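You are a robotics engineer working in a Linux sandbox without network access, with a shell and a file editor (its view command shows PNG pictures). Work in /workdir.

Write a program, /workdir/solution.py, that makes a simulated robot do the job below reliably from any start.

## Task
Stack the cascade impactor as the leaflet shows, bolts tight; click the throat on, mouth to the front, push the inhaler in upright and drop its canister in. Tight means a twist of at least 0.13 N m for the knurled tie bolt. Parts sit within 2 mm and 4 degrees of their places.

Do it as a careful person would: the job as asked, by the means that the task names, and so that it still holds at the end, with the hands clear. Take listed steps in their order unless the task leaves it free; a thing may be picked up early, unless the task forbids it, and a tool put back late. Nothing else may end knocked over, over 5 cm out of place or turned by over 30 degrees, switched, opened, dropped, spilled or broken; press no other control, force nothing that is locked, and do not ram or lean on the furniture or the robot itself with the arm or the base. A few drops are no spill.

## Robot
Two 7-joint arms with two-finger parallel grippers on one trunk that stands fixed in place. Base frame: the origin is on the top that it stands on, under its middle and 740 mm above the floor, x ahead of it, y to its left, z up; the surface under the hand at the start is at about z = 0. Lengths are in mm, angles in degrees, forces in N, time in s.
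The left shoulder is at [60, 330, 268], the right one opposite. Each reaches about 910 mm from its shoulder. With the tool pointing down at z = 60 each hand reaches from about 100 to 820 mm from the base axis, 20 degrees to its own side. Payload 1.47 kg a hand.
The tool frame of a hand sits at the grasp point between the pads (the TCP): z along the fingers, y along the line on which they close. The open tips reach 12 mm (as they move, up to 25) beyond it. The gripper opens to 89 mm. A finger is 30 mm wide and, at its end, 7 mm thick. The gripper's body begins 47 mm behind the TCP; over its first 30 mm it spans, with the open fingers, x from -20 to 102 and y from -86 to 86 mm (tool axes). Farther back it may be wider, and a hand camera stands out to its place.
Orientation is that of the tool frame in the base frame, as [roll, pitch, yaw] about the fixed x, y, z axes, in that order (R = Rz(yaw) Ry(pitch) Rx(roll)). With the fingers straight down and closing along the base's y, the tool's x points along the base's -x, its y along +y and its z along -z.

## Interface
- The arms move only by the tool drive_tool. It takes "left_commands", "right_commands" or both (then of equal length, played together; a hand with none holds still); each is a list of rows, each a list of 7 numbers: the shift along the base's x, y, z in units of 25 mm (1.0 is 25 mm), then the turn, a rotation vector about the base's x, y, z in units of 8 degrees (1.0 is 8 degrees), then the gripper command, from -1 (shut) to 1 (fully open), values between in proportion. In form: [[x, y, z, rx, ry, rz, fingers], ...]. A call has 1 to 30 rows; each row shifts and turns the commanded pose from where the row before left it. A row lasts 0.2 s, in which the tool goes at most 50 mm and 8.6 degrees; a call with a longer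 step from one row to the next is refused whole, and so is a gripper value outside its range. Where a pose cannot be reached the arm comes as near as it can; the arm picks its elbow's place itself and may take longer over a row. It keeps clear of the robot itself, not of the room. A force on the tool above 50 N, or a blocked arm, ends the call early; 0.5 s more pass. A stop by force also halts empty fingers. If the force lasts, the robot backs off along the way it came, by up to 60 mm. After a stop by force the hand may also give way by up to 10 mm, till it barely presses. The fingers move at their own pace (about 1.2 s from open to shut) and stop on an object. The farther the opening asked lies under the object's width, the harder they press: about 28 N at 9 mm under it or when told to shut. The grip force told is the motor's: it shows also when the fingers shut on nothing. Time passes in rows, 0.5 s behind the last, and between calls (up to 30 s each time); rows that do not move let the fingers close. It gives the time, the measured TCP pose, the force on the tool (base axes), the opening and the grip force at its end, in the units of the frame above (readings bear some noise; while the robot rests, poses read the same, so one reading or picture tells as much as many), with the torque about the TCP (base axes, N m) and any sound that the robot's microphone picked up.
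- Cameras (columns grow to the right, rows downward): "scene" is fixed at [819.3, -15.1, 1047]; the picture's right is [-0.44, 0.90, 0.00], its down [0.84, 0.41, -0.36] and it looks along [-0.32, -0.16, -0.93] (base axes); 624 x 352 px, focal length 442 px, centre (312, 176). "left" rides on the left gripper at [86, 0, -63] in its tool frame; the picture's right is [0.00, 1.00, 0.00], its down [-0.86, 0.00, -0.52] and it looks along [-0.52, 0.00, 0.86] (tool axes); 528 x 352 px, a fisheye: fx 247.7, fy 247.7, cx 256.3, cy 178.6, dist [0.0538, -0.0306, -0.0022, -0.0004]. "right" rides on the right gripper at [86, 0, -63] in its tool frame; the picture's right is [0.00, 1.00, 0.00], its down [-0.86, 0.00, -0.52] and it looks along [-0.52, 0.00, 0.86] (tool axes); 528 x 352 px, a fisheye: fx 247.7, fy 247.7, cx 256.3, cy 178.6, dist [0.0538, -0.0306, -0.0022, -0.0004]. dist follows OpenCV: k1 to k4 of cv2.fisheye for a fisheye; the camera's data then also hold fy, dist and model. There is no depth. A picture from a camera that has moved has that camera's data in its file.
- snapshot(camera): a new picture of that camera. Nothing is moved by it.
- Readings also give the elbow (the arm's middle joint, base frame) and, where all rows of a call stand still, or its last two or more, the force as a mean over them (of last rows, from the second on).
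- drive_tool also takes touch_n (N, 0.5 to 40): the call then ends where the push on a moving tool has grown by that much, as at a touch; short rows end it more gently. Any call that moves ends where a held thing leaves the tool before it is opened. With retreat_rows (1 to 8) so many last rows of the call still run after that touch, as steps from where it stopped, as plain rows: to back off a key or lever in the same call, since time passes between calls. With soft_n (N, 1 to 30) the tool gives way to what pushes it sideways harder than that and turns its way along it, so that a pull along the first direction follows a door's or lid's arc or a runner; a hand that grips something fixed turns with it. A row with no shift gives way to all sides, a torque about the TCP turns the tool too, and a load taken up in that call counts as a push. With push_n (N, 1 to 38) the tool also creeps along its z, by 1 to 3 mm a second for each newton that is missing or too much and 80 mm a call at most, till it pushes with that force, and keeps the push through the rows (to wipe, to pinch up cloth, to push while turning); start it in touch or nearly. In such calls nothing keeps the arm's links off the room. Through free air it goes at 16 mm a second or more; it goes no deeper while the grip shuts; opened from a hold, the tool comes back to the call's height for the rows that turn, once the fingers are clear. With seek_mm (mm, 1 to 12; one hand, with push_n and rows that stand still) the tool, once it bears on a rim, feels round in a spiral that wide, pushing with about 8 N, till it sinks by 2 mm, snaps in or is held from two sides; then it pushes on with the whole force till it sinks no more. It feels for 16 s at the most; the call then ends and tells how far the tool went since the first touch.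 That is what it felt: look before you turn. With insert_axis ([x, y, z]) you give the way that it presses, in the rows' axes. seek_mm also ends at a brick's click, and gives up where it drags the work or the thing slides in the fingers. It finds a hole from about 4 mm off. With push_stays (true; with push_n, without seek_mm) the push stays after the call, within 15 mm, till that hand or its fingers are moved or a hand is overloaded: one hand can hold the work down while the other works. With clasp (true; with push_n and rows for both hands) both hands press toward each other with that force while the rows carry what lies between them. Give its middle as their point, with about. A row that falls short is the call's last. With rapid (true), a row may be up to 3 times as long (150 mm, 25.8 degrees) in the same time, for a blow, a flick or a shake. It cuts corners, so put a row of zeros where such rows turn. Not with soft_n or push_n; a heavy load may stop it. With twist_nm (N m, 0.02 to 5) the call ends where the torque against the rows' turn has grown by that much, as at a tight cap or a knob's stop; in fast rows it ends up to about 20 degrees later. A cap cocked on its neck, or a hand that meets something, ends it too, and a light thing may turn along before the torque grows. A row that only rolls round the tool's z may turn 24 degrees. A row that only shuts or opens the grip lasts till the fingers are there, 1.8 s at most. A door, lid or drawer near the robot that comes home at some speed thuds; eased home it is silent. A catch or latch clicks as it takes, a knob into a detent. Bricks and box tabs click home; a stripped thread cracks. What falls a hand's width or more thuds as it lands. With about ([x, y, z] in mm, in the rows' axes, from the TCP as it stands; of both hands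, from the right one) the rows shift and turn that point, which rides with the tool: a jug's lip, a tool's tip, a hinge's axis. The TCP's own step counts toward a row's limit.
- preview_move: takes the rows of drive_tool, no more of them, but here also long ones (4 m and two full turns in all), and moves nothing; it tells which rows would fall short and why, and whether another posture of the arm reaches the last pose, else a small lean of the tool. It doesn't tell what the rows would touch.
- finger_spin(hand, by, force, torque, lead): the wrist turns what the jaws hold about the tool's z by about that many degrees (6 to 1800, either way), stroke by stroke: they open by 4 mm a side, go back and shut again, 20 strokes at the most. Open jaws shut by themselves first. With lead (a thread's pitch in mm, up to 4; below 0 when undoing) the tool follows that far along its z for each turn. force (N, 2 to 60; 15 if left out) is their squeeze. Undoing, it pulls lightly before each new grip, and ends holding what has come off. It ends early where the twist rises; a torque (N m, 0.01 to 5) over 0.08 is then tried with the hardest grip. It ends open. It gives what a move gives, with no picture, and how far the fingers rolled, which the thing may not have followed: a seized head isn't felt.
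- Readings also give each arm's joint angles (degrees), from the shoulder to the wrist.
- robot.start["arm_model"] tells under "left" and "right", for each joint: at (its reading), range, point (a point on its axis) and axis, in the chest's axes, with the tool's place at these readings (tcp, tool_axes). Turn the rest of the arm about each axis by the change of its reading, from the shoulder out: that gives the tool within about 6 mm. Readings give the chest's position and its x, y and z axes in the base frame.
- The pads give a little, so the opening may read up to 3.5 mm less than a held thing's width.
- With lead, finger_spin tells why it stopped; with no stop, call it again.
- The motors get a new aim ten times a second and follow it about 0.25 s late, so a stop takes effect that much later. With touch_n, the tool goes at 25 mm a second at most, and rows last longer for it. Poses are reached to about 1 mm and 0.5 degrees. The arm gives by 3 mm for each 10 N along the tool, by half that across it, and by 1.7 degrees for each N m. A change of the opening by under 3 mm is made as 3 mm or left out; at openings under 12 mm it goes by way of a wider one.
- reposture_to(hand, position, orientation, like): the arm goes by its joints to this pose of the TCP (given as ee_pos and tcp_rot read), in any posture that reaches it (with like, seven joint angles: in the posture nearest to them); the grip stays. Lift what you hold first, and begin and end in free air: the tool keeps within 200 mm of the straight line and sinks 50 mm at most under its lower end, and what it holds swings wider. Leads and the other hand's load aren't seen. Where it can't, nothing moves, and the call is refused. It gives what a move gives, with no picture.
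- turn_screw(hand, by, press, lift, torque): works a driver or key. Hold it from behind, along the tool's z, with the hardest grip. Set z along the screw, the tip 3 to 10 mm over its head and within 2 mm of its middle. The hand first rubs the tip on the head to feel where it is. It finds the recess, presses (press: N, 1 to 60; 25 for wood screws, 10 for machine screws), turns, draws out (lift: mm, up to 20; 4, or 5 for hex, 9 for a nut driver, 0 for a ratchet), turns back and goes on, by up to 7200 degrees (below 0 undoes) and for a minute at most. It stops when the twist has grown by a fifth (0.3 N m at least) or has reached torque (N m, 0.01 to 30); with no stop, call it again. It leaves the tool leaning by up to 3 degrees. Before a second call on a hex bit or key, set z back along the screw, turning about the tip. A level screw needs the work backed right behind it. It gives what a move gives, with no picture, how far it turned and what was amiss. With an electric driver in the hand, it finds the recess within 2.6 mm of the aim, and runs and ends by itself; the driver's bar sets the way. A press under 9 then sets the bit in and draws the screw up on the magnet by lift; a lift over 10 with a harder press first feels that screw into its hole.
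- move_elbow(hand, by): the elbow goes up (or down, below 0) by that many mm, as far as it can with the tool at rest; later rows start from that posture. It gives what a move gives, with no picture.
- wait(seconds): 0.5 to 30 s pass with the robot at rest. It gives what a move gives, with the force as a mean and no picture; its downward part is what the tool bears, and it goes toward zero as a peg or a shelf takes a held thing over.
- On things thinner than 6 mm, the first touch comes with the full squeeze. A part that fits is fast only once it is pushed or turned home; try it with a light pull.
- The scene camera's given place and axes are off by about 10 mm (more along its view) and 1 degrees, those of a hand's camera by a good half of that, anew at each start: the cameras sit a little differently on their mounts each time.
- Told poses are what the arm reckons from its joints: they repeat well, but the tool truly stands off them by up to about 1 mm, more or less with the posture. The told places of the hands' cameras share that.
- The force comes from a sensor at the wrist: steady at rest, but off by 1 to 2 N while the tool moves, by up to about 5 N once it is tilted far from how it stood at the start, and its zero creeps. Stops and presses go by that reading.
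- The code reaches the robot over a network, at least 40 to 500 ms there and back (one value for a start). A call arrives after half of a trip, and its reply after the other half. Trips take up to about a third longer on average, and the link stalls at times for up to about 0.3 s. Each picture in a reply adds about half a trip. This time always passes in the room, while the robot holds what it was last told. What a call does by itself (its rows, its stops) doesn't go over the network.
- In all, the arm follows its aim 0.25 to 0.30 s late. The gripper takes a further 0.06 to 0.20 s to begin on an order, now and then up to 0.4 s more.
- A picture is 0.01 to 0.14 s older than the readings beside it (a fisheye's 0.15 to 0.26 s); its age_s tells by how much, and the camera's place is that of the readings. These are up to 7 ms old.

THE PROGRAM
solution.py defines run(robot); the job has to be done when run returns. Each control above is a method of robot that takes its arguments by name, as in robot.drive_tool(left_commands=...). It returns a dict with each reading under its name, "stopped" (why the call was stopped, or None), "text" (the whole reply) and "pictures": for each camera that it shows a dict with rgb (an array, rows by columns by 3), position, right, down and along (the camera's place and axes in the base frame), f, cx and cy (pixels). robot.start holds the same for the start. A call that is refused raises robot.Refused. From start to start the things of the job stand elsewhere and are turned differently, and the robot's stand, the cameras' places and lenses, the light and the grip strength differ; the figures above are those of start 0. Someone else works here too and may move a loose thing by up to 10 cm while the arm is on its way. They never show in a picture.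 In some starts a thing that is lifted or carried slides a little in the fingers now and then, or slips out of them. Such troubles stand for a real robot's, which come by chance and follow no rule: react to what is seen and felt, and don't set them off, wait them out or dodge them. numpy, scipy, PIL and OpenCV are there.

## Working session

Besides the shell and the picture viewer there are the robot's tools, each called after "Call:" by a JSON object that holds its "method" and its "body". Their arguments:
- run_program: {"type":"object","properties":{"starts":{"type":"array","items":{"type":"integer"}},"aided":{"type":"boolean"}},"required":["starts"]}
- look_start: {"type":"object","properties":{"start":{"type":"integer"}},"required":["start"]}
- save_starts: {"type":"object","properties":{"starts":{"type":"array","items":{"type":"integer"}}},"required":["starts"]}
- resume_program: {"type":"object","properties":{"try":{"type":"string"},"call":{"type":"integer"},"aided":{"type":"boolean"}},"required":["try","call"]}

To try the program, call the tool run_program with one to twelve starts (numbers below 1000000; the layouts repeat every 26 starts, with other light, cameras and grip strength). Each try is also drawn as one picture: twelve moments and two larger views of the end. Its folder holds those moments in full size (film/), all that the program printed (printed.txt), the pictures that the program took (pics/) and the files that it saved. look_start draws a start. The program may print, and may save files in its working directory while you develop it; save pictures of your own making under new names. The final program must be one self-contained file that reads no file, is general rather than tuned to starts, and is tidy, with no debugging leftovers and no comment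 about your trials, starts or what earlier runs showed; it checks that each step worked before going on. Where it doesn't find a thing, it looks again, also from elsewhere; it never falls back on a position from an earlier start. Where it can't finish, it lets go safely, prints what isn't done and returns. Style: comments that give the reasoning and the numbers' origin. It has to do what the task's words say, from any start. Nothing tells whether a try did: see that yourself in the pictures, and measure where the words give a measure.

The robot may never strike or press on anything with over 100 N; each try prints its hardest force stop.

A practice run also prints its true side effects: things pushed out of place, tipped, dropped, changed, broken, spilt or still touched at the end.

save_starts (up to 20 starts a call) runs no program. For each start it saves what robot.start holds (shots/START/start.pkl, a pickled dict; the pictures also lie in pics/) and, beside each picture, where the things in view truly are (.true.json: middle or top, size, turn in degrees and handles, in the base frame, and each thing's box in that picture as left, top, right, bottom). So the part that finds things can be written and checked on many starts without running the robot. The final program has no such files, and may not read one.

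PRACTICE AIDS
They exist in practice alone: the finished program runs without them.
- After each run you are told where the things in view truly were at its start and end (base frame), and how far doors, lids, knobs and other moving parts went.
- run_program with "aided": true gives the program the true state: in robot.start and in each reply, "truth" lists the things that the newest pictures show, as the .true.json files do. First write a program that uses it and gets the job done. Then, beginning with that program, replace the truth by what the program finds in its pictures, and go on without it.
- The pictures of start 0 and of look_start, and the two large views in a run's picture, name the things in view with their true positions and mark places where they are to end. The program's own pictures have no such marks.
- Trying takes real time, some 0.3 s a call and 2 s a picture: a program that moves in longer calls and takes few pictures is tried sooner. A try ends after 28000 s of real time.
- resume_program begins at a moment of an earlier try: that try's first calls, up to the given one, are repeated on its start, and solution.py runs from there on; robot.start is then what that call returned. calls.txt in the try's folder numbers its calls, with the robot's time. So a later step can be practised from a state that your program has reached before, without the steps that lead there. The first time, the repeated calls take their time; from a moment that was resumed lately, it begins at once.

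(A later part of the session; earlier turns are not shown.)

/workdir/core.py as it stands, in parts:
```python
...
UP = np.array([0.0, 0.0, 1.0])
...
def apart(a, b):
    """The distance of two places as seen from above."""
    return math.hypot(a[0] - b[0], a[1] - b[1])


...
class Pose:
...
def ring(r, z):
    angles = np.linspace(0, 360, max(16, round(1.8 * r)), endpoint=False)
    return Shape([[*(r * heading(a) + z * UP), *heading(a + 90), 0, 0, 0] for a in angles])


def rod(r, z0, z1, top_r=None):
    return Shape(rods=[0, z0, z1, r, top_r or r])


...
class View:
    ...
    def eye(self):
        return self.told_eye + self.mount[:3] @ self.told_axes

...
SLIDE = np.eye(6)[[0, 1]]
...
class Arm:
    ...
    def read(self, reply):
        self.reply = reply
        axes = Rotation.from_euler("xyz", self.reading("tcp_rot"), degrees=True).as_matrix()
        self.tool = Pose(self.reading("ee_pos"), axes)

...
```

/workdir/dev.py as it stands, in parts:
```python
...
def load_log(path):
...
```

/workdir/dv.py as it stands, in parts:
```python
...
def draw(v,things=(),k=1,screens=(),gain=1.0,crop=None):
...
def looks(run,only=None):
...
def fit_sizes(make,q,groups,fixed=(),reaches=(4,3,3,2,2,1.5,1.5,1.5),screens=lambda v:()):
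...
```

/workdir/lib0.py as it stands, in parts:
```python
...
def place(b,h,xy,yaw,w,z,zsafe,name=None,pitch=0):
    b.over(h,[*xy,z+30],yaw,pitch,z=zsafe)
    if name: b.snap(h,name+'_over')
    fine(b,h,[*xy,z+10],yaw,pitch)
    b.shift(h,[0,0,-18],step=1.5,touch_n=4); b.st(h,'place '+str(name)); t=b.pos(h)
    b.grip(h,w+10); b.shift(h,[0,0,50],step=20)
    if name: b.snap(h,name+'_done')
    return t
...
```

```bash
cd /workdir; grep -E "truth|stroke" runs/033_start101/trace.txt | cut -c1-250; grep -m1 stop runs/033_start101/trace.txt | cut -c1-300
```

```text
[591 874] truth cone [549.0, -84.0, 145.0] y89.0 t0 [127.0, 164.0] bolt [550.0, -41.0, 103.0] y12.0 t0 [43.0, 163.0] bolt [549.0, -127.0, 103.0] y-1.0 t0 [43.0, 164.0]
[626 916] stroke 5S:-0.04 7S:-0.05 10S:-0.04 11S:-0.04 13S:-0.03 14S:-0.04 15S:-0.04 18S:-0.04 19S:-0.03 20S:-0.04 22S:-0.05 24S:-0.04
[630 921] truth cone [549.0, -84.0, 145.0] y89.0 t0 [127.0, 164.0] bolt [550.0, -41.0, 103.0] y-3.0 t0 [43.0, 163.0] bolt [549.0, -127.0, 103.0] y1.0 t0 [43.0, 164.0]
[663 961] stroke 2S:-0.04 4S:-0.04 6S:-0.04 7S:-0.02 9S:-0.03 10S:-0.03 11S:-0.02 12S:-0.03 13S:-0.04 14S:-0.03 15S:-0.03 16S:-0.03
[667 966] truth cone [549.0, -84.0, 145.0] y89.0 t0 [127.0, 164.0] bolt [550.0, -41.0, 103.0] y-16.0 t0 [43.0, 163.0] bolt [549.0, -127.0, 103.0] y1.0 t0 [43.0, 164.0]
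[702 1009] stroke 1S:-0.05 10S:-0.06 13S:-0.07 15S:-0.06 17S:-0.06 18S:-0.05 19S:-0.05 20S:-0.05 21S:-0.04 22S:-0.04 22S:-0.06 24S:-0.05
[706 1014] truth cone [549.0, -84.0, 145.0] y89.0 t0 [127.0, 164.0] bolt [550.0, -41.0, 103.0] y-24.0 t0 [42.0, 163.0] bolt [549.0, -127.0, 103.0] y3.0 t0 [43.0, 164.0]
[741 1055] stroke 1S:-0.04 2S:-0.03 3S:-0.03 4S:-0.04 5S:-0.03 6S:-0.05 7S:-0.04 8S:-0.04 9S:-0.03 9S:-0.02 10S:-0.05 11S:-0.04
[745 1060] truth cone [549.0, -84.0, 145.0] y89.0 t0 [127.0, 164.0] bolt [550.0, -41.0, 103.0] y-34.0 t0 [42.0, 163.0] bolt [549.0, -127.0, 103.0] y3.0 t0 [43.0, 164.0]
[780 1103] stroke 5S:-0.04 7S:-0.06 8S:-0.05 9S:-0.05 11S:-0.04 12S:-0.04 13S:-0.02 13S:-0.05 15S:-0.04 16S:-0.03 17S:-0.05 18S:-0.04
[784 1108] truth cone [549.0, -84.0, 145.0] y89.0 t0 [127.0, 164.0] bolt [550.0, -41.0, 103.0] y-40.0 t0 [42.0, 163.0] bolt [549.0, -127.0, 103.0] y5.0 t0 [43.0, 164.0]
[819 1150] stroke 2S:-0.05 14S:-0.05 15S:-0.01 17S:-0.03 18S:0.04 19S:-0.02 20S:-0.02 21S:0.00 22S:-0.01 22S:-0.02 23S:-0.02 23S:-0.02
[823 1155] truth cone [549.0, -84.0, 145.0] y89.0 t0 [127.0, 164.0] bolt [550.0, -41.0, 103.0] y-44.0 t0 [42.0, 163.0] bolt [549.0, -127.0, 103.0] y5.0 t0 [43.0, 164.0]
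[603 890]    stop stopped in row 3 (right hand): the torque grew by the amount asked; the commanded pose is now the measured one None 21.60
```

```bash
cd /workdir && python3 - <<'E'
exec(open('/workdir/dv.py').read())
def show(r,a,b):
    L=load_log(f'runs/{r}/log.pkl')
    for n in range(a,b):
        name,args,rep=L[n]
        if name!='drive_tool': continue
        c=np.array(args['right_commands'])
        print(n,len(c),'%.0f'%(c[:,5].sum()*8),'%.2f'%c[0,6],args.get('twist_nm') and round(args['twist_nm'],2),rep['right_ee_pos'],rep['right_tcp_rot'],rep['right_force'],rep['right_ft_torque'],(rep['stopped'] or '')[11:17])
show('033_start101',598,609)
print(); show('031_start101',597,606); print(); show('031_start101',826,842)
E
```

```text
598 5 77 -0.38 None [549.9, -39.0, 181.0] [179.9, 0.0, 165.5] [-0.4, -0.4, -0.4] [0.07, -0.03, 0.0] 
599 3 0 -0.38 None [550.1, -39.1, 181.3] [179.9, 0.0, 165.3] [-0.1, -0.5, -0.3] [0.08, 0.01, 0.0] 
600 3 0 -0.38 None [550.1, -39.1, 181.3] [179.9, 0.0, 165.3] [-0.2, -0.5, -0.3] [0.08, -0.01, 0.0] 
601 3 0 -0.38 None [550.1, -39.1, 181.2] [179.9, 0.0, 165.3] [-0.2, -0.5, -0.3] [0.08, -0.01, 0.0] 
602 3 0 -1.00 None [549.7, -40.3, 181.3] [-180.0, 0.0, 165.2] [1.1, -1.9, -0.3] [-0.03, 0.0, -0.02] 
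603 20 -100 -1.00 0.17 [548.9, -39.8, 181.0] [-179.9, -0.1, 159.8] [0.6, -1.6, -0.2] [0.07, 0.03, -0.17] row 3 
604 3 0 -1.00 None [548.9, -39.8, 181.0] [-179.9, 0.0, 160.1] [0.2, -1.1, -0.2] [0.06, 0.03, -0.04] 
605 19 -95 -1.00 0.21 [548.9, -39.7, 181.0] [180.0, 0.0, 157.6] [0.1, -0.9, -0.2] [0.09, 0.02, -0.14] row 2 
606 3 0 -1.00 None [548.9, -39.7, 181.0] [-179.9, 0.0, 157.9] [0.4, -1.1, -0.2] [0.09, 0.01, -0.05] 
607 19 -95 -1.00 0.22 [548.9, -39.7, 181.0] [-180.0, 0.0, 155.4] [0.1, -0.2, -0.3] [0.07, -0.02, -0.12] row 2 
608 3 0 -1.00 None [548.9, -39.7, 181.0] [-180.0, 0.0, 155.7] [0.3, -0.6, -0.2] [0.08, -0.01, -0.04] 

597 3 0 -0.38 None [549.6, -40.0, 181.3] [-179.8, 0.0, 165.5] [-0.1, -0.5, -0.2] [0.06, 0.01, -0.01] 
598 3 0 -1.00 None [549.6, -40.2, 181.3] [-179.7, 0.0, 165.4] [-0.4, -1.5, 0.1] [0.04, 0.03, -0.01] 
599 3 -15 -1.00 None [550.0, -40.1, 181.2] [-179.6, 0.0, 151.0] [0.0, -0.9, -0.1] [0.06, 0.0, 0.23] 
600 3 0 -1.00 None [550.0, -40.1, 181.2] [-179.6, 0.0, 150.7] [-0.2, -0.4, 0.0] [0.06, -0.01, 0.09] 
601 3 -15 -1.00 None [550.0, -39.8, 181.2] [-179.7, -0.1, 135.9] [0.1, -0.5, -0.2] [0.05, 0.01, 0.24] 
602 3 0 -1.00 None [550.0, -39.8, 181.2] [-179.7, -0.1, 135.7] [0.1, -0.2, -0.1] [0.07, 0.02, 0.1] 
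603 3 -15 -1.00 None [550.3, -39.9, 181.2] [-179.7, -0.1, 121.0] [0.2, -0.6, 0.0] [0.08, 0.03, 0.23] 
604 3 0 -1.00 None [550.3, -39.8, 181.2] [-179.7, -0.1, 120.8] [0.0, -0.6, 0.0] [0.1, 0.03, 0.1] 
605 3 -15 -1.00 None [550.5, -39.8, 181.1] [-179.7, -0.2, 106.0] [-0.1, -0.4, 0.1] [0.06, -0.01, 0.21] 

826 1 0 -0.38 None [549.1, -126.5, 199.4] [179.9, 0.5, 89.6] [0.0, -0.4, 0.0] [0.06, 0.04, -0.01] 
827 1 -0 -0.38 None [549.4, -126.9, 199.4] [179.9, -0.2, 88.8] [0.0, -0.6, 0.2] [0.1, 0.04, -0.01] 
828 5 0 -0.38 None [548.7, -126.0, 180.7] [-179.8, 0.1, 89.3] [0.2, -0.5, 0.1] [0.07, 0.07, 0.0] 
829 1 0 -0.38 None [548.6, -126.0, 180.7] [-179.8, 0.1, 89.3] [0.2, -0.5, 0.1] [0.07, 0.06, 0.0] 
830 5 68 -0.38 None [548.1, -126.2, 181.2] [179.8, 0.1, 157.9] [-0.1, -0.5, 0.1] [0.09, 0.02, 0.01] 
831 3 0 -0.38 None [548.5, -126.3, 181.5] [179.8, 0.1, 157.7] [-0.1, -0.6, 0.0] [0.12, 0.02, 0.0] 
832 3 0 -0.38 None [548.5, -126.3, 181.5] [179.8, 0.1, 157.7] [0.0, -0.6, 0.0] [0.1, 0.03, -0.01] 
833 3 0 -0.38 None [548.5, -126.3, 181.5] [179.8, 0.1, 157.7] [0.0, -0.6, 0.0] [0.11, 0.01, 0.0] 
834 3 0 -1.00 None [548.5, -126.3, 181.5] [179.8, 0.1, 157.7] [0.1, -0.7, 0.1] [0.09, 0.03, 0.0] 
835 3 -15 -1.00 None [548.2, -125.8, 181.4] [179.9, 0.1, 143.3] [0.2, -0.5, 0.0] [0.11, 0.04, 0.27] 
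836 3 0 -1.00 None [548.2, -125.8, 181.4] [179.9, 0.1, 143.2] [0.0, -0.6, 0.3] [0.09, 0.03, 0.23] 
837 3 -15 -1.00 None [548.8, -125.8, 181.7] [179.9, 0.0, 127.8] [0.5, -0.4, 0.0] [0.05, 0.04, 0.13] 
838 3 0 -1.00 None [548.8, -125.8, 181.7] [179.9, 0.0, 127.8] [0.5, -0.5, 0.2] [0.05, 0.04, 0.08] 
839 3 -15 -1.00 None [548.7, -125.1, 181.6] [-180.0, 0.0, 113.0] [1.8, 1.6, -0.1] [0.14, -0.03, 0.21] 
840 3 0 -1.00 None [548.7, -125.1, 181.6] [-180.0, 0.0, 112.9] [2.0, 1.7, 0.0] [0.13, -0.03, 0.19] 
841 3 -15 -1.00 None [548.8, -125.9, 181.5] [179.8, 0.1, 98.1] [3.0, 1.5, -0.1] [0.08, 0.09, 0.25] 
```

```bash
cd /workdir; grep -h calibrated runs/0[12]*/trace.txt runs/03[01]*/trace.txt | sed 's/.*calibrated //; s/\].*//' | awk '!s[$1 substr($0,7,14)]++' | tr -d '[' | awk '{print $1,$2,$3,$4}' | sort | awk '{n[$1]++; a[$1]+=$2; b[$1]+=$3; c[$1]+=$4; cc[$1]=cc[$1]" "int($4)} END{for(k in n) print k,n[k],a[k]/n[k],b[k]/n[k],c[k]/n[k],cc[k]}'; cp -r src /tmp/src_031
python3 - <<'E'
exec(open('/workdir/dv.py').read())
A=looks('031_start102',[278,280,305,307,335,337]); 
def mk(q): return rod(27,0,21.3)+ring(q[0],q[1])+ring(q[2],q[1])+ring(27.1,q[3])
fit_sizes(mk,[27,21.5,23.5,4],[([A[278],A[280]],Pose([354.6,-155.3,0],np.eye(3)),SLIDE)],fixed=[1])
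B=looks('031_start101'); C=[v for v in B.values() if 'cup' in v.step and v.held is None and 45<v.tool.place[2]<75]
G=[([v],min([p for n,p,l in v.parts if n=='cup'],key=lambda p:apart(p.place,v.tool.place)),SLIDE) for v in C[:4]]
fit_sizes(lambda q: rod(18,0,11)+ring(q[0],12)+ring(q[1],12),[18.2,16.2],G,reaches=(1.5,1.5,1,1,1))
ims=[draw(g[0][0],(),3,crop=(g[1].place+12*UP,330,300)) for g in G[:4]]
cv2.imwrite('v/a.png',np.hstack(ims))
E
```

```text
left 20 -0.8415 -0.1765 0.2665  2 1 13 2 13 -7 -7 -7 -4 1 -4 1 1 -5 12 -4 -4 1 0 0
right 20 1.5665 -0.3585 -8.802  -2 -7 -1 -1 -9 -9 2 -16 -16 -7 -10 -10 -9 -11 -10 -10 -10 -10 -10 -10
[27.71 21.5  23.53  6.11] 0.44
[278, 280] [0.55 0.51 0.  ] 0.0 [0.86 0.84]
[18.45 16.83] 0.18
[81] [0.17 0.04 0.  ] 0.0 [0.89]
[123] [-0.06 -0.05  0.  ] 0.0 [0.9]
[165] [ 0.06 -0.09  0.  ] 0.0 [0.84]
[207] [ 0.18 -0.04  0.  ] 0.0 [0.94]
```

View /workdir/v/a.png

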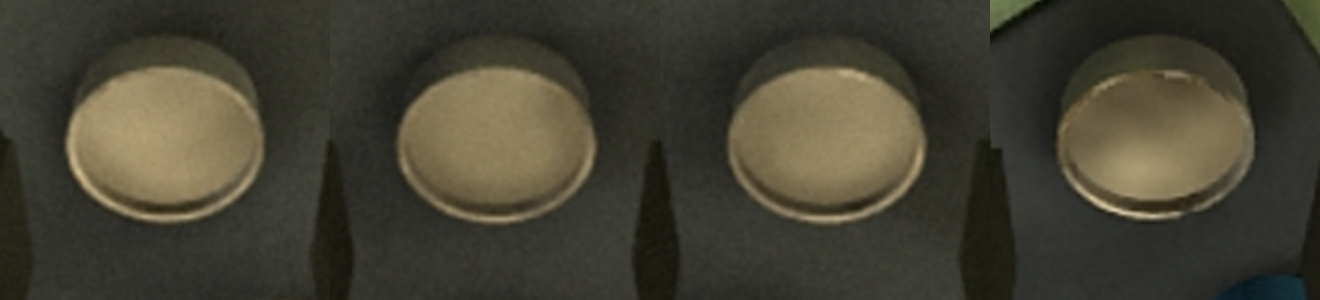

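```bash
cd /workdir; ls; wc -l src/*; cat build.sh; cat xb.sh
```

```text
build.sh
core.py
dev.py
dv.py
exp1.py
exp2.py
fitdev.py
harvest.py
lg.py
lib0.py
m1.py
m2.py
m3.py
m4.py
m5.py
main.py
pics
pv.py
replay.py
rp.py
runs
shots
solution.py
src
st.py
start0
t1.py
t10.py
t11.py
t12.py
t13.py
t14.py
t15.py
t16.py
t17.py
t18.py
t19.py
t2.py
t20.py
t21.py
t22.py
t23.py
t24.py
t25.py
t3.py
t4.py
t5.py
t6.py
t7.py
t8.py
t9.py
v
v1.pkl
v2.pkl
v3.pkl
v5.pkl
vt.py
xb.sh
  137 src/a_geometry.py
  170 src/b_shapes.py
  139 src/c_view.py
  129 src/d_find.py
  160 src/e_arm.py
   87 src/f_parts.py
  174 src/g_bench.py
  256 src/h_handling.py
  237 src/i_job.py
 1489 total
#!/bin/bash
# build.sh [RUN N]: core.py (with dev lines), solution.py (dev harness, resuming at the step that begins at call N); build.sh final: the clean program
cd /workdir; cat src/[a-y]_*.py > core.py
if [ "$1" = final ]; then grep -v '#DEV' core.py > solution.py; else cat core.py dev.py > solution.py; [ -n "$1" ] && sed -i "s|^RESUME = None|RESUME = ('/workdir/runs/$1', $2)|" solution.py; fi; true
#!/bin/bash
# xb.sh RUN N: experiment exp2.py from any call of a run
cd /workdir; cat src/[a-y]_*.py > core.py; cat core.py dev.py exp2.py > solution.py
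sed -i "s|^RESUME = None|RESUME = ('/workdir/runs/$1', $2)|; s|^        resume_from(\*RESUME)|        DEV['out'] = None|; s|^    _flush()\$|    pass|; s|^        _flush()\$|        pass|" solution.py
```

```bash
cd /workdir; cat src/a_geometry.py src/b_shapes.py
```

```text
import colorsys
import contextlib
import itertools
import math
from typing import NamedTuple

import cv2
import numpy as np
from scipy.fft import fft2, ifft2, next_fast_len
from scipy.spatial.transform import Rotation

UP = np.array([0.0, 0.0, 1.0])


class Trouble(Exception):
    """A step did not work, and trying again has not helped."""


class Lost(Exception):
    """The part has left the fingers."""


class Slid(Exception):
    """How the part lies in the fingers is no longer known well enough."""


# ---------------------------------------------------------------------------
# Geometry (mm and degrees, in the base frame unless said otherwise)
# ---------------------------------------------------------------------------

def turn(vector):
    """The rotation matrix of a rotation vector."""
    return Rotation.from_rotvec(np.radians(vector)).as_matrix()


def turn_between(before, after):
    """The rotation vector that takes one orientation to another."""
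    return np.degrees(Rotation.from_matrix(after @ before.T).as_rotvec())


def heading(yaw):
    return np.array([math.cos(math.radians(yaw)), math.sin(math.radians(yaw)), 0.0])


def bearing(vector):
    return math.degrees(math.atan2(vector[1], vector[0]))


def wrap(angle, period=360):
    return (angle + period / 2) % period - period / 2


def length(vector):
    return float(np.linalg.norm(vector))


def apart(a, b):
    """The distance of two places as seen from above."""
    return math.hypot(a[0] - b[0], a[1] - b[1])


def at_height(place, z):
    return np.array([place[0], place[1], z], float)


def lattice(box, spacing):
    """Points spread through a box that is given by its three spans."""
    lines = [np.linspace(a, b, 1 + math.ceil(abs(b - a) / spacing)) for a, b in box]
    return np.stack(np.meshgrid(*lines), -1).reshape(-1, 3)


class Pose:
    def __init__(self, place, axes):
        self.place, self.axes = np.array(place, float), np.array(axes, float)

    @property
    def yaw(self):
        return bearing(self.axes[:, 1]) - 90

    def point(self, own):
        """Points of this pose's own frame, in the base frame."""
        return self.place + np.asarray(own, float) @ self.axes.T

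    def own(self, point):
        return (point - self.place) @ self.axes

    def shifted(self, way):
        return Pose(self.place + way, self.axes)

    def __matmul__(self, inner):
        """A pose that is given in this one's frame, in the base frame."""
        return Pose(self.point(inner.place), self.axes @ inner.axes)

    @property
    def inverse(self):
        return Pose(self.own(np.zeros(3)), self.axes.T)

    def put(self, pose):
        self.place, self.axes = pose.place.copy(), pose.axes.copy()


# ---------------------------------------------------------------------------
# The gripper
# ---------------------------------------------------------------------------

FULL_OPENING = 88.8


def attitude(yaw, lean=0.0):
    """The tool's orientation. At yaw 0 the fingers close along y and the camera rides on the
    -x side. A lean tips the wrist away from the camera's side, about the closing line."""
    return turn(yaw * UP) @ turn([0, lean, 0]) @ np.diag([-1.0, 1.0, -1.0])


def tip_reach(opening):
    """How far the fingertips stand beyond the TCP: the fingers swing on an arc (measured)."""
    return float(np.interp(opening, [0, 10, 20, 28, 36, 54, 70, 89],
                           [24.4, 25.0, 25.2, 25.1, 24.4, 22.1, 18.7, 12.3]))


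def finger_boxes(opening):
    """The blade, rib, knuckle and link of each finger, as spans along the tool's axes."""
    tip, inner = tip_reach(opening), opening / 2
    boxes = []
    for side in (-1, 1):
        boxes += [((-15, 15), (side * inner, side * (inner + 8)), (tip - 40, tip + 1)),
                  ((-9, 9), (side * inner, side * (inner + 16)), (tip - 40, tip - 8)),
                  ((-17, 17), (side * inner, side * (inner + 22)), (-50, tip - 31)),
                  ((-17, 17), (side * inner, side * 75), (-50, tip - 52))]
    return boxes


def underside(opening):
    """Points on those faces of the hand that come down on things, in the tool's frame."""
    boxes = finger_boxes(opening) + [((-20, 102), (-86, 86), (-47, -47)),  # the body
                                     ((-55, 115), (-86, 86), (-77, -77))]  # wrist and camera
    return np.vstack([lattice((xs, ys, (z, z)), 9) for xs, ys, (_, z) in boxes])

# ---------------------------------------------------------------------------
# Shapes: the edges that a camera sees of a thing, and the solids that hide edges
# ---------------------------------------------------------------------------

class Shape:
    """In the thing's own frame: z up from its foot, x to its front."""

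    def __init__(self, edges=(), walls=(), rods=(), blocks=()):
        self.edges = np.reshape(edges, (-1, 9))    # a point on an edge, its direction, its rounding
        self.walls = np.reshape(walls, (-1, 4))    # y, z0, z1, r: outlines of upright cylinders
        self.rods = np.reshape(rods, (-1, 5))      # y, z0, z1, r0, r1: solid frustums
        self.blocks = np.reshape(blocks, (-1, 6))  # x0, x1, y0, y1, z0, z1: solid boxes

    def __add__(self, other):
        return Shape(*(np.vstack([mine, vars(other)[key]]) for key, mine in vars(self).items()))

    def moved(self, y=0.0, z=0.0):
        return Shape(self.edges + [0, y, z, *np.zeros(6)], self.walls + [y, z, z, 0],
                     self.rods + [y, z, z, 0, 0], self.blocks + [0, 0, y, y, z, z])

    def on_both_sides(self, y):
        return self.moved(y) + self.moved(-y)

    def hides(self, points, eye):
        """Which points have one of the solids between them and the eye."""
        rays = eye - points
        rays /= np.linalg.norm(rays, axis=1, keepdims=True)
        steps = np.r_[0.4, 1:12, 12:150:2.5]
        x, y, z = (points[:, None] + rays[:, None] * steps[:, None]).T
        inside = np.zeros(x.shape, bool)
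        skin = 0.25  # an edge is not hidden by the solid that it lies on
        for middle, z0, z1, r0, r1 in self.rods:
            radius = r0 + (r1 - r0) * (z - z0) / (z1 - z0) - skin
            inside |= (z > z0) & (z < z1 - skin) & (x * x + (y - middle) ** 2 < radius ** 2)
        for x0, x1, y0, y1, z0, z1 in self.blocks:
            inside |= ((x > x0 + skin) & (x < x1 - skin) & (y > y0 + skin) & (y < y1 - skin)
                       & (z > z0) & (z < z1 - skin))
        return inside.any(axis=0)

    @property
    def top(self):
        return max([*self.rods[:, 2], *self.blocks[:, 5]])

    def gaps(self, points):
        """For each solid, how near it the points pass as they come straight down."""
        x, y, z = points.T
        gaps = [np.where(z < z1 + 3, np.hypot(x, y - middle) - max(r0, r1), np.inf).min()
                for middle, _, z1, r0, r1 in self.rods]
        gaps += [np.where(z < z1 + 3, np.max([x0 - x, x - x1, y0 - y, y - y1], 0), np.inf).min()
                 for x0, x1, y0, y1, _, z1 in self.blocks]
        return np.array(gaps)

    def seen_from(self, eye):
        """The edges that are in plain sight from there."""
        edges = [self.edges]
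        for y, z0, z1, r in self.walls:
            way = eye - [0, y, 0]
            spread = math.degrees(math.acos(min(1.0, r / apart(way, (0, 0)))))
            for side in (-spread, spread):
                foot = [0, y, 0] + r * heading(bearing(way) + side)
                edges.append(line(foot + z0 * UP, foot + z1 * UP).edges)
        points, directions, roundings = np.hsplit(np.vstack(edges), 3)
        # A rounded edge shows only as an outline, where the line of sight grazes it.
        radii = np.linalg.norm(roundings, axis=1) / math.sqrt(2)
        across = np.cross(directions, eye - points)
        across /= np.linalg.norm(across, axis=1, keepdims=True)
        bulges = np.sum(across * roundings, axis=1)
        shown = (np.abs(bulges) >= 0.9 * radii) & ~self.hides(points, eye)
        points = points - roundings + across * np.copysign(radii, bulges)[:, None]
        return points[shown], directions[shown]


def line(start, end, spacing=3.0):
    start, way = np.array(start, float), np.subtract(end, start)
    shares = np.linspace(0.1, 0.9, max(3, round(length(way) / spacing)))
    return Shape([[*(start + share * way), *(way / length(way)), 0, 0, 0] for share in shares])


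def outline(corners, spacing=3.0):
    return sum((line(a, b, spacing) for a, b in zip(corners, corners[1:] + corners[:1])), Shape())


def ring(r, z):
    angles = np.linspace(0, 360, max(16, round(1.8 * r)), endpoint=False)
    return Shape([[*(r * heading(a) + z * UP), *heading(a + 90), 0, 0, 0] for a in angles])


def rod(r, z0, z1, top_r=None):
    return Shape(rods=[0, z0, z1, r, top_r or r])


def post(r, z0, z1):
    """A rod whose sides show against what lies behind it."""
    return rod(r, z0, z1) + Shape(walls=[0, z0, z1, r])


def rectangle(x0, x1, half, z, spacing=3.0):
    return outline([(x0, -half, z), (x1, -half, z), (x1, half, z), (x0, half, z)], spacing)


def block(x0, x1, half, z0, z1):
    return Shape(blocks=[x0, x1, -half, half, z0, z1])


def cuboid(x0, x1, half, z0, z1, radius):
    """A box with rounded edges. A rounding leads from the middle of the curve to the corner."""
    uprights = (line((x, y, z0), (x, y, z1), 2) for x in (x0, x1) for y in (-half, half))
    shape = sum(uprights, block(x0, x1, half, z0, z1) + rectangle(x0, x1, half, z0, 2)
                + rectangle(x0, x1, half, z1, 2))
    points, directions, roundings = np.hsplit(shape.edges, 3)
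    roundings += radius * np.sign(points - [(x0 + x1) / 2, 0, (z0 + z1) / 2]) * (directions == 0)
    return shape


def slab(depth, width, top, spacing):
    """A dark plate lying on the table."""
    sides = (-depth / 2, depth / 2, width / 2)
    return block(*sides, -1, top) + rectangle(*sides, top, spacing) + rectangle(*sides, 0, spacing)


# The sizes below were measured on the parts, in calibrated close views and with the gripper.
BOARD_TOP = 8.0
POST_Y = 43.0      # the two posts of the base, and the cone's ears over them
FIRST_LEVEL = 20.0  # the ring on the base, where the stack begins
STAGE_RISE = 18.0  # what each stage adds to the stack

BOARD = slab(248, 253, BOARD_TOP, 10)  # one is 248 mm wide, the other 258
BASE = (slab(90, 130, 14, 5) + rectangle(30.3, 42.8, 25.5, 14)  # the plate and its yellow label
        + ring(27.2, 19.6) + rod(27, 0, FIRST_LEVEL)
        + (ring(8, 52) + post(8, 14, 52)).on_both_sides(POST_Y))
FILTER = ring(16.9, 11.2) + ring(18, 0) + rod(18, 0, 11)
CUP = ring(18.2, 12) + ring(18, 0) + rod(18, 0, 12)
STAGE = (ring(27.1, 3.3) + ring(27.1, 17.8) + rod(27, 0, 18)  # the coloured band
         + ring(22.8, 18) + ring(22.8, 21.3) + rod(22.8, 0, 21.3))  # the spigot
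EARS = sum((line((x, y * 26, z), (x, y * 50, z)) for x in (-11.5, 11.5) for y in (-1, 1)
            for z in (6, 14)), block(-11.5, 11.5, 54.6, 6, 14))
CONE = (ring(27.2, 0) + ring(27.2, 14) + rod(27, 0, 14) + rod(27, 13.7, 22.5, 15)
        + ring(15, 22.5) + post(15, 22.5, 36.4) + ring(15, 36.4) + ring(11.2, 36.4)  # the neck
        + EARS + line((-7, 0, 14), (7, 0, 14)).on_both_sides(54.6)
        + ring(4.5, 14).on_both_sides(POST_Y))
BOLT_HEAD = ring(10.6, 120.2) + ring(10.6, 106) + post(10.6, 106, 120.2)
BOLT = BOLT_HEAD + post(2.7, 0, 100)
SLEEVE = ring(7.3, 57) + post(7.3, 0, 57)  # what a bolt stands in on its board
SLEEVED_BOLT = BOLT + SLEEVE
THROAT = cuboid(-14.9, 17.3, 15, 17, 52.2, 1.7) + cuboid(17.3, 36.1, 16.2, 21.9, 49.8, 3.8) + rod(11, 0, 17)
MOUTHPIECE = cuboid(-30.2, 0, 10.6, 4.7, 20.2, 3.2) + outline(  # and its black opening
    [(-30.2, -7.9, 6.8), (-30.2, 7.9, 6.8), (-30.2, 7.9, 16.6), (-30.2, -7.9, 16.6)], 2)
INHALER = ring(14.5, 0) + post(14.5, 0, 56.2) + ring(14.5, 56.2) + ring(12.4, 56.2) + MOUTHPIECE
CANISTER = (ring(10.2, 0) + rod(10.2, 0, 8) + post(11.7, 8, 54.2) + ring(11.7, 54.2)
            + ring(11.7, 42.6))  # the label's blue band
TRUNK = rod(56, 0, 40) + rod(45, 0, 130) + rod(22, 0, 900)  # the robot's own


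class Thing(Pose):
    """A shape at a pose."""

    def __init__(self, shape, place, yaw=0.0):
        super().__init__(place, turn(yaw * UP))
        self.shape = shape

    def edges_for(self, view, screens=()):
        """The points and directions of the edges that this view should show."""
        points, directions = self.shape.seen_from(self.own(view.eye))
        points, directions = self.point(points), directions @ self.axes.T
        shown = view.shows(points)
        for screen in screens:
            shown[shown] = ~screen.shape.hides(screen.own(points[shown]), screen.own(view.eye))
        return points[shown], directions[shown]
```

```bash
cd /workdir; cat src/c_view.py src/d_find.py
```

```text
# ---------------------------------------------------------------------------
# Pictures, and fitting shapes to them
# ---------------------------------------------------------------------------

class View:
    """A picture with its camera. The views of a hand share that hand's mount correction:
    a shift and a turn in the camera's own axes."""

    def __init__(self, picture, mount=None):
        self.rgb = picture["rgb"].astype(np.float32)
        self.tone = np.sqrt(self.rgb + 4)  # evens out the grain between dark and bright
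        smooth = cv2.blur(self.tone, (1, 3))
        self.grain = np.median(np.linalg.norm(np.diff(smooth, axis=1), axis=2))
        self.told_eye = np.array(picture["position"], float)
        self.told_axes = np.array([picture[key] for key in ("right", "down", "along")], float)
        self.focal = np.array([picture["f"], picture.get("fy", picture["f"])])
        self.centre = np.array([picture["cx"], picture["cy"]])
        self.dist = picture.get("dist")
        self.mount = np.zeros(6) if mount is None else mount
        self.clear = np.zeros(self.rgb.shape[:2], np.uint8)
        self.clear[4:-4, 4:-4] = 1

    @property
    def eye(self):
        return self.told_eye + self.mount[:3] @ self.told_axes

    @property
    def axes(self):
        return turn(self.mount[3:]).T @ self.told_axes

    def lens(self, rays):
        """Pixels of rays that are given in the camera's axes."""
        if self.dist is None:
            scale = 1 / np.maximum(rays[..., 2], 1e-6)
        else:
            off = np.maximum(np.hypot(rays[..., 0], rays[..., 1]), 1e-9)
            angle = np.minimum(np.arctan2(off, rays[..., 2]), 1.5)
            scale = angle * np.polyval([*self.dist[::-1], 1], angle * angle) / off
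        return self.centre + self.focal * rays[..., :2] * scale[..., None]

    def pixels(self, points):
        return self.lens((points - self.eye) @ self.axes.T)

    def mask_gripper(self, tool, opening):
        """Leaves out the lens's dark rim and what the fingers cover."""
        rows, columns = np.indices(self.clear.shape)
        self.clear[np.hypot(columns - self.centre[0], rows - self.centre[1]) > 250] = 0
        for box in finger_boxes(opening):
            pixels = self.pixels(tool.point(lattice(box, 15)))
            cv2.fillConvexPoly(self.clear, cv2.convexHull(np.int32(pixels)), 0)

    def sample(self, image, pixels, method=cv2.INTER_LINEAR):
        grid = np.float32(pixels if pixels.ndim == 3 else pixels[None])
        if not grid.size:
            return np.zeros(pixels.shape[:-1] + image.shape[2:], image.dtype)
        values = cv2.remap(image, grid, None, method)
        return values if pixels.ndim == 3 else values[0]

    def shows(self, points):
        return self.sample(self.clear, self.pixels(points), cv2.INTER_NEAREST) > 0

    def colours(self, points):
        """The colours at those of the points that are in the picture."""
        return self.sample(self.rgb, self.pixels(points[self.shows(points)]))

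    def edge_offsets(self, pixels, normals, reach):
        """How far along each normal the likeliest edge lies, in pixels; NaN where none does."""
        steps = np.arange(-reach - 1.5, reach + 1.6, 0.25)
        across = pixels[:, None] + normals[:, None] * steps[:, None]
        along = (normals[:, ::-1] * [-1, 1])[:, None]
        profile = sum(self.sample(self.tone, across + k * along, cv2.INTER_CUBIC)
                      for k in (-1, 0, 1)) / 3
        slope = np.linalg.norm(profile[:, 4:] - profile[:, :-4], axis=2)
        before, here, after, steps = slope[:, :-2], slope[:, 1:-1], slope[:, 2:], steps[3:-3]
        peak = (here >= before) & (here > after) & (here > 0.1 + 2.5 * self.grain)
        merit = peak * np.sqrt(here) * np.exp(-(steps / reach) ** 2)
        best = np.arange(len(pixels)), merit.argmax(axis=1)
        bend = np.minimum(before[best] - 2 * here[best] + after[best], -1e-6)
        offsets = steps[best[1]] + 0.125 * (before[best] - after[best]) / bend
        return np.where(merit[best] > 0, offsets, np.nan)

    def misses(self, thing, reach, screens=()):
        """For each shown edge point of a thing: the point, how far the picture's edge lies from
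        it in pixels, and by how many pixels it would go that way per mm of motion."""
        points, directions = thing.edges_for(self, screens)
        pixels = self.pixels(points)
        motion = np.stack([self.pixels(points + 0.1 * axis) - pixels for axis in np.eye(3)], 2) * 10
        along = np.einsum("npk,nk->np", motion, directions)
        normals = along[:, ::-1] * [-1, 1] / (np.linalg.norm(along, axis=1, keepdims=True) + 1e-9)
        # The shapes are good to half a millimetre; from close by, that counts as one pixel.
        unit = max(1, 0.5 * self.focal[0] / length(thing.point(thing.shape.top * UP) - self.eye))
        return (points, self.edge_offsets(pixels, normals, reach * unit) / unit,
                np.einsum("npk,np->nk", motion, normals) / unit)


# Freedoms of a fit: rows of a shift (mm) and a turn (degrees) about the thing's place.
SLIDE = np.eye(6)[[0, 1]]
SLIDE_AND_TURN = np.eye(6)[[0, 1, 5]]
SHIFT = np.eye(6)[[0, 1, 2]]
MOUNT_DOUBT = np.array([6, 6, 6, 0.6, 0.6, 0.6])  # how far a hand's camera sits off its told place


def fit(views, loose, reaches=(4, 3, 2, 1.5), screens=(), mount=None):
    """Moves things till their edges lie on the pictures' edges. loose pairs each thing with its
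    freedoms; a mount, if given, is corrected along with them. Each round looks for edges within
    the next reach (pixels) and solves with weights that let stray edges count for little."""
    starts = np.cumsum([6] + [len(freedoms) for _, freedoms in loose])
    for reach in reaches:
        rows, wanted = [], []
        if mount is not None:  # what the pictures leave open stays as the robot tells it
            rows, wanted = [np.eye(6, starts[-1]) * reach / MOUNT_DOUBT[:, None]], [-mount * reach / MOUNT_DOUBT]
        for view in views:
            for (thing, freedoms), start in zip(loose, starts):
                points, offsets, pull = view.misses(thing, reach, screens)
                row = np.zeros((len(points), starts[-1]))
                twist = np.radians(np.cross(points - thing.place, pull))
                row[:, start:start + len(freedoms)] = np.hstack([pull, twist]) @ freedoms.T
                if mount is not None:
                    row[:, :3] = -pull @ view.axes.T
                    row[:, 3:6] = -np.radians(np.cross(points - view.eye, pull)) @ view.axes.T
                rows.append(row[np.isfinite(offsets)])
                wanted.append(offsets[np.isfinite(offsets)])
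        rows, wanted, step = np.vstack(rows), np.concatenate(wanted), np.zeros(starts[-1])
        for _ in range(12):
            weighted = rows.T / (1 + ((wanted - rows @ step) / (0.25 * reach)) ** 2)
            step = np.linalg.solve(weighted @ rows + 0.1 * np.eye(len(step)), weighted @ wanted)
        if mount is not None:
            mount += step[:6]
        for (thing, freedoms), start in zip(loose, starts):
            motion = step[start:start + len(freedoms)] @ freedoms
            thing.place = thing.place + motion[:3]
            thing.axes = turn(motion[3:]) @ thing.axes


def agreement(views, thing, screens=()):
    """The share of a thing's edges that the pictures bear out to within a pixel."""
    offsets = np.concatenate([view.misses(thing, 1.5, screens)[1] for view in views])
    return np.sum(np.abs(offsets) < 1) / max(len(offsets), 12)

# ---------------------------------------------------------------------------
# Finding things
# ---------------------------------------------------------------------------

class Map:
    """A square of the table as seen from above; rows run along y, columns along x."""

    def __init__(self, middle, size, cell):
        self.cell = cell
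        span = np.arange(-size / 2, size / 2, cell)
        self.xy = np.stack(np.meshgrid(middle[0] + span, middle[1] + span), -1)

    def paint(self, view, image, z):
        """A picture laid onto the level plane at z, and where it shows that plane."""
        pixels = view.pixels(np.dstack([self.xy, np.full(self.xy.shape[:2], z)]))
        return view.sample(image, pixels), np.float32(view.sample(view.clear, pixels) > 0)

    def stencil(self, radius):
        span = np.arange(-(radius // self.cell), radius // self.cell + 1) * self.cell
        return np.meshgrid(span, span)

    def peak(self, scores):
        cell = np.unravel_index(scores.argmax(), scores.shape)
        return float(scores[cell]), self.xy[cell]

    def near(self, place, radius):
        return np.linalg.norm(self.xy - place[:2], axis=2) < radius


def mean_under(image, stencil):
    return cv2.filter2D(image, -1, np.float32(stencil / np.abs(stencil).sum()),
                        borderType=cv2.BORDER_CONSTANT)


def find_plate(views, shape, middle, radius, others=()):
    """A board or the base, roughly: a dark rectangle of its size on the lighter table, the base
    with its yellow label. Returns the thing and its score, which would be 1 if flawless."""
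    table = Map(middle, 2 * radius + 400, 4)
    pale = yellow = seen = 0
    for view in views:
        rgb, shown = table.paint(view, view.rgb, BOARD_TOP)
        red, green, blue = cv2.split(rgb + 8)
        dimness = np.log(np.percentile(view.rgb[..., 1], 85) / green)
        pale += np.clip((0.7 - dimness) / 0.25, -1, 1) * shown  # a board is a third as bright
        yellowness = np.minimum(red / 1.15, green) / blue * (red > green)
        yellow += np.clip(2 * (yellowness - 1.6), 0, 1) * shown
        seen += shown
    pale, yellow = pale / np.maximum(seen, 1), yellow / np.maximum(seen, 1)

    allowed = table.near(middle, radius)
    for other in others:
        allowed &= ~table.near(other.place, 170)
    _, depth, _, width, _, _ = shape.blocks[0]
    band = 14  # the strips on either side of the outline that are compared
    x, y = table.stencil(math.hypot(depth, width) + band)
    found = []
    for yaw in np.arange(-180, 180, 6) if shape is BASE else np.arange(-45, 45, 3):
        cos, sin, _ = heading(yaw)
        ahead, aside = x * cos + y * sin, np.abs(y * cos - x * sin)
        outside = np.maximum(np.abs(ahead) - depth, aside - width)
        scores = mean_under(pale, np.sign(outside) * (np.abs(outside) < band))
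        if shape is BASE:
            label = (np.abs(ahead - 36.5) < 6) & (aside < 25)
            scores = 0.7 * scores + 0.5 * mean_under(yellow, label)
        found.append((*table.peak(np.where(allowed, scores, -1)), yaw))
    score, xy, yaw = max(found, key=lambda candidate: candidate[0])
    return Thing(shape, at_height(xy, 0), yaw), score


def edge_field(views, table, z):
    """How the edges run on the level plane at z, as a complex number of twice their normal's
    angle: near 1 in size where all the views show the same clear edge."""
    field = seen = 0
    for view in views:
        tone, shown = table.paint(view, view.tone, z)
        tone = cv2.GaussianBlur(tone, (0, 0), 1.0)
        slope = np.gradient(tone, axis=1) + 1j * np.gradient(tone, axis=0)
        shown = cv2.erode(shown, np.ones((5, 5)))
        field += shown * np.sum(slope ** 2, axis=2) / (np.sum(np.abs(slope) ** 2, axis=2) + 0.08)
        seen += shown
    return field / np.maximum(seen, min(2, len(views)))


def sightings(views, shape, period, middle, radius, floor, count):
    """The likeliest poses of an upright thing, by those level edges that show from most sides.
    It looks the same after each turn by period; 0 stands for a round thing."""
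    table = Map(middle, next_fast_len(int(2 * radius) + 80), 1)
    edges = shape.edges[(shape.edges[:, 5] == 0) & (shape.edges[:, 2] > shape.top - 40)]
    hidden = [shape.hides(edges[:, :3], 130 * heading(a) + 320 * UP) for a in range(0, 360, 45)]
    edges = edges[np.mean(hidden, axis=0) < 0.3]
    edges[:, :3] -= 0.3 * edges[:, 6:]  # the middle of a rounded edge
    fields = {z: fft2(np.complex64(edge_field(views, table, floor + z)))
              for z in np.unique(edges[:, 2].round())}
    yaws, scores = np.arange(0, period or 1, 6), []
    for yaw in yaws:
        product = 0
        for z, field in fields.items():
            level = edges[edges[:, 2].round() == z]
            columns, rows, _ = np.int32(np.round(level[:, :3] @ turn(yaw * UP).T)).T
            along = (level[:, 3] + 1j * level[:, 4]) * np.exp(1j * math.radians(yaw))
            stencil = np.zeros_like(field)
            np.add.at(stencil, (rows, columns), -along ** 2 / len(edges))
            product += field * fft2(stencil).conj()
        scores.append(ifft2(product).real)
    scores = np.array(scores)
    best, yaws = np.where(table.near(middle, radius), scores.max(0), -1), yaws[scores.argmax(0)]
    for _ in range(count):
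        score, xy = table.peak(best)
        best[table.near(xy, 12)] = -1
        yield Thing(shape, at_height(xy, floor), yaws[table.near(xy, 0.5)][0]), score


def colours_on(views, thing, patch):
    """The colours of the pictures at those points of a patch that the thing doesn't hide."""
    points = patch.edges[:, :3]
    return np.vstack([view.colours(thing.point(points[~thing.shape.hides(points, thing.own(view.eye))]))
                      for view in views])


def colour_name(rgb):
    """The name of a colour that is given as a multiple of the boards' grey, which takes the
    light's brightness and cast out of it. The hues are those of the parts."""
    hue, saturation, value = colorsys.rgb_to_hsv(*rgb)
    if saturation < 0.38 or value < 0.75:
        return "black" if value < 0.68 else "grey" if value < 1.5 else "pale"
    hues = {"red": 4, "orange": 20, "yellow": 45, "green": 125, "teal": 195, "blue": 226,
            "purple": 285}
    return min(hues, key=lambda name: abs(wrap(hues[name] - 360 * hue)))
```

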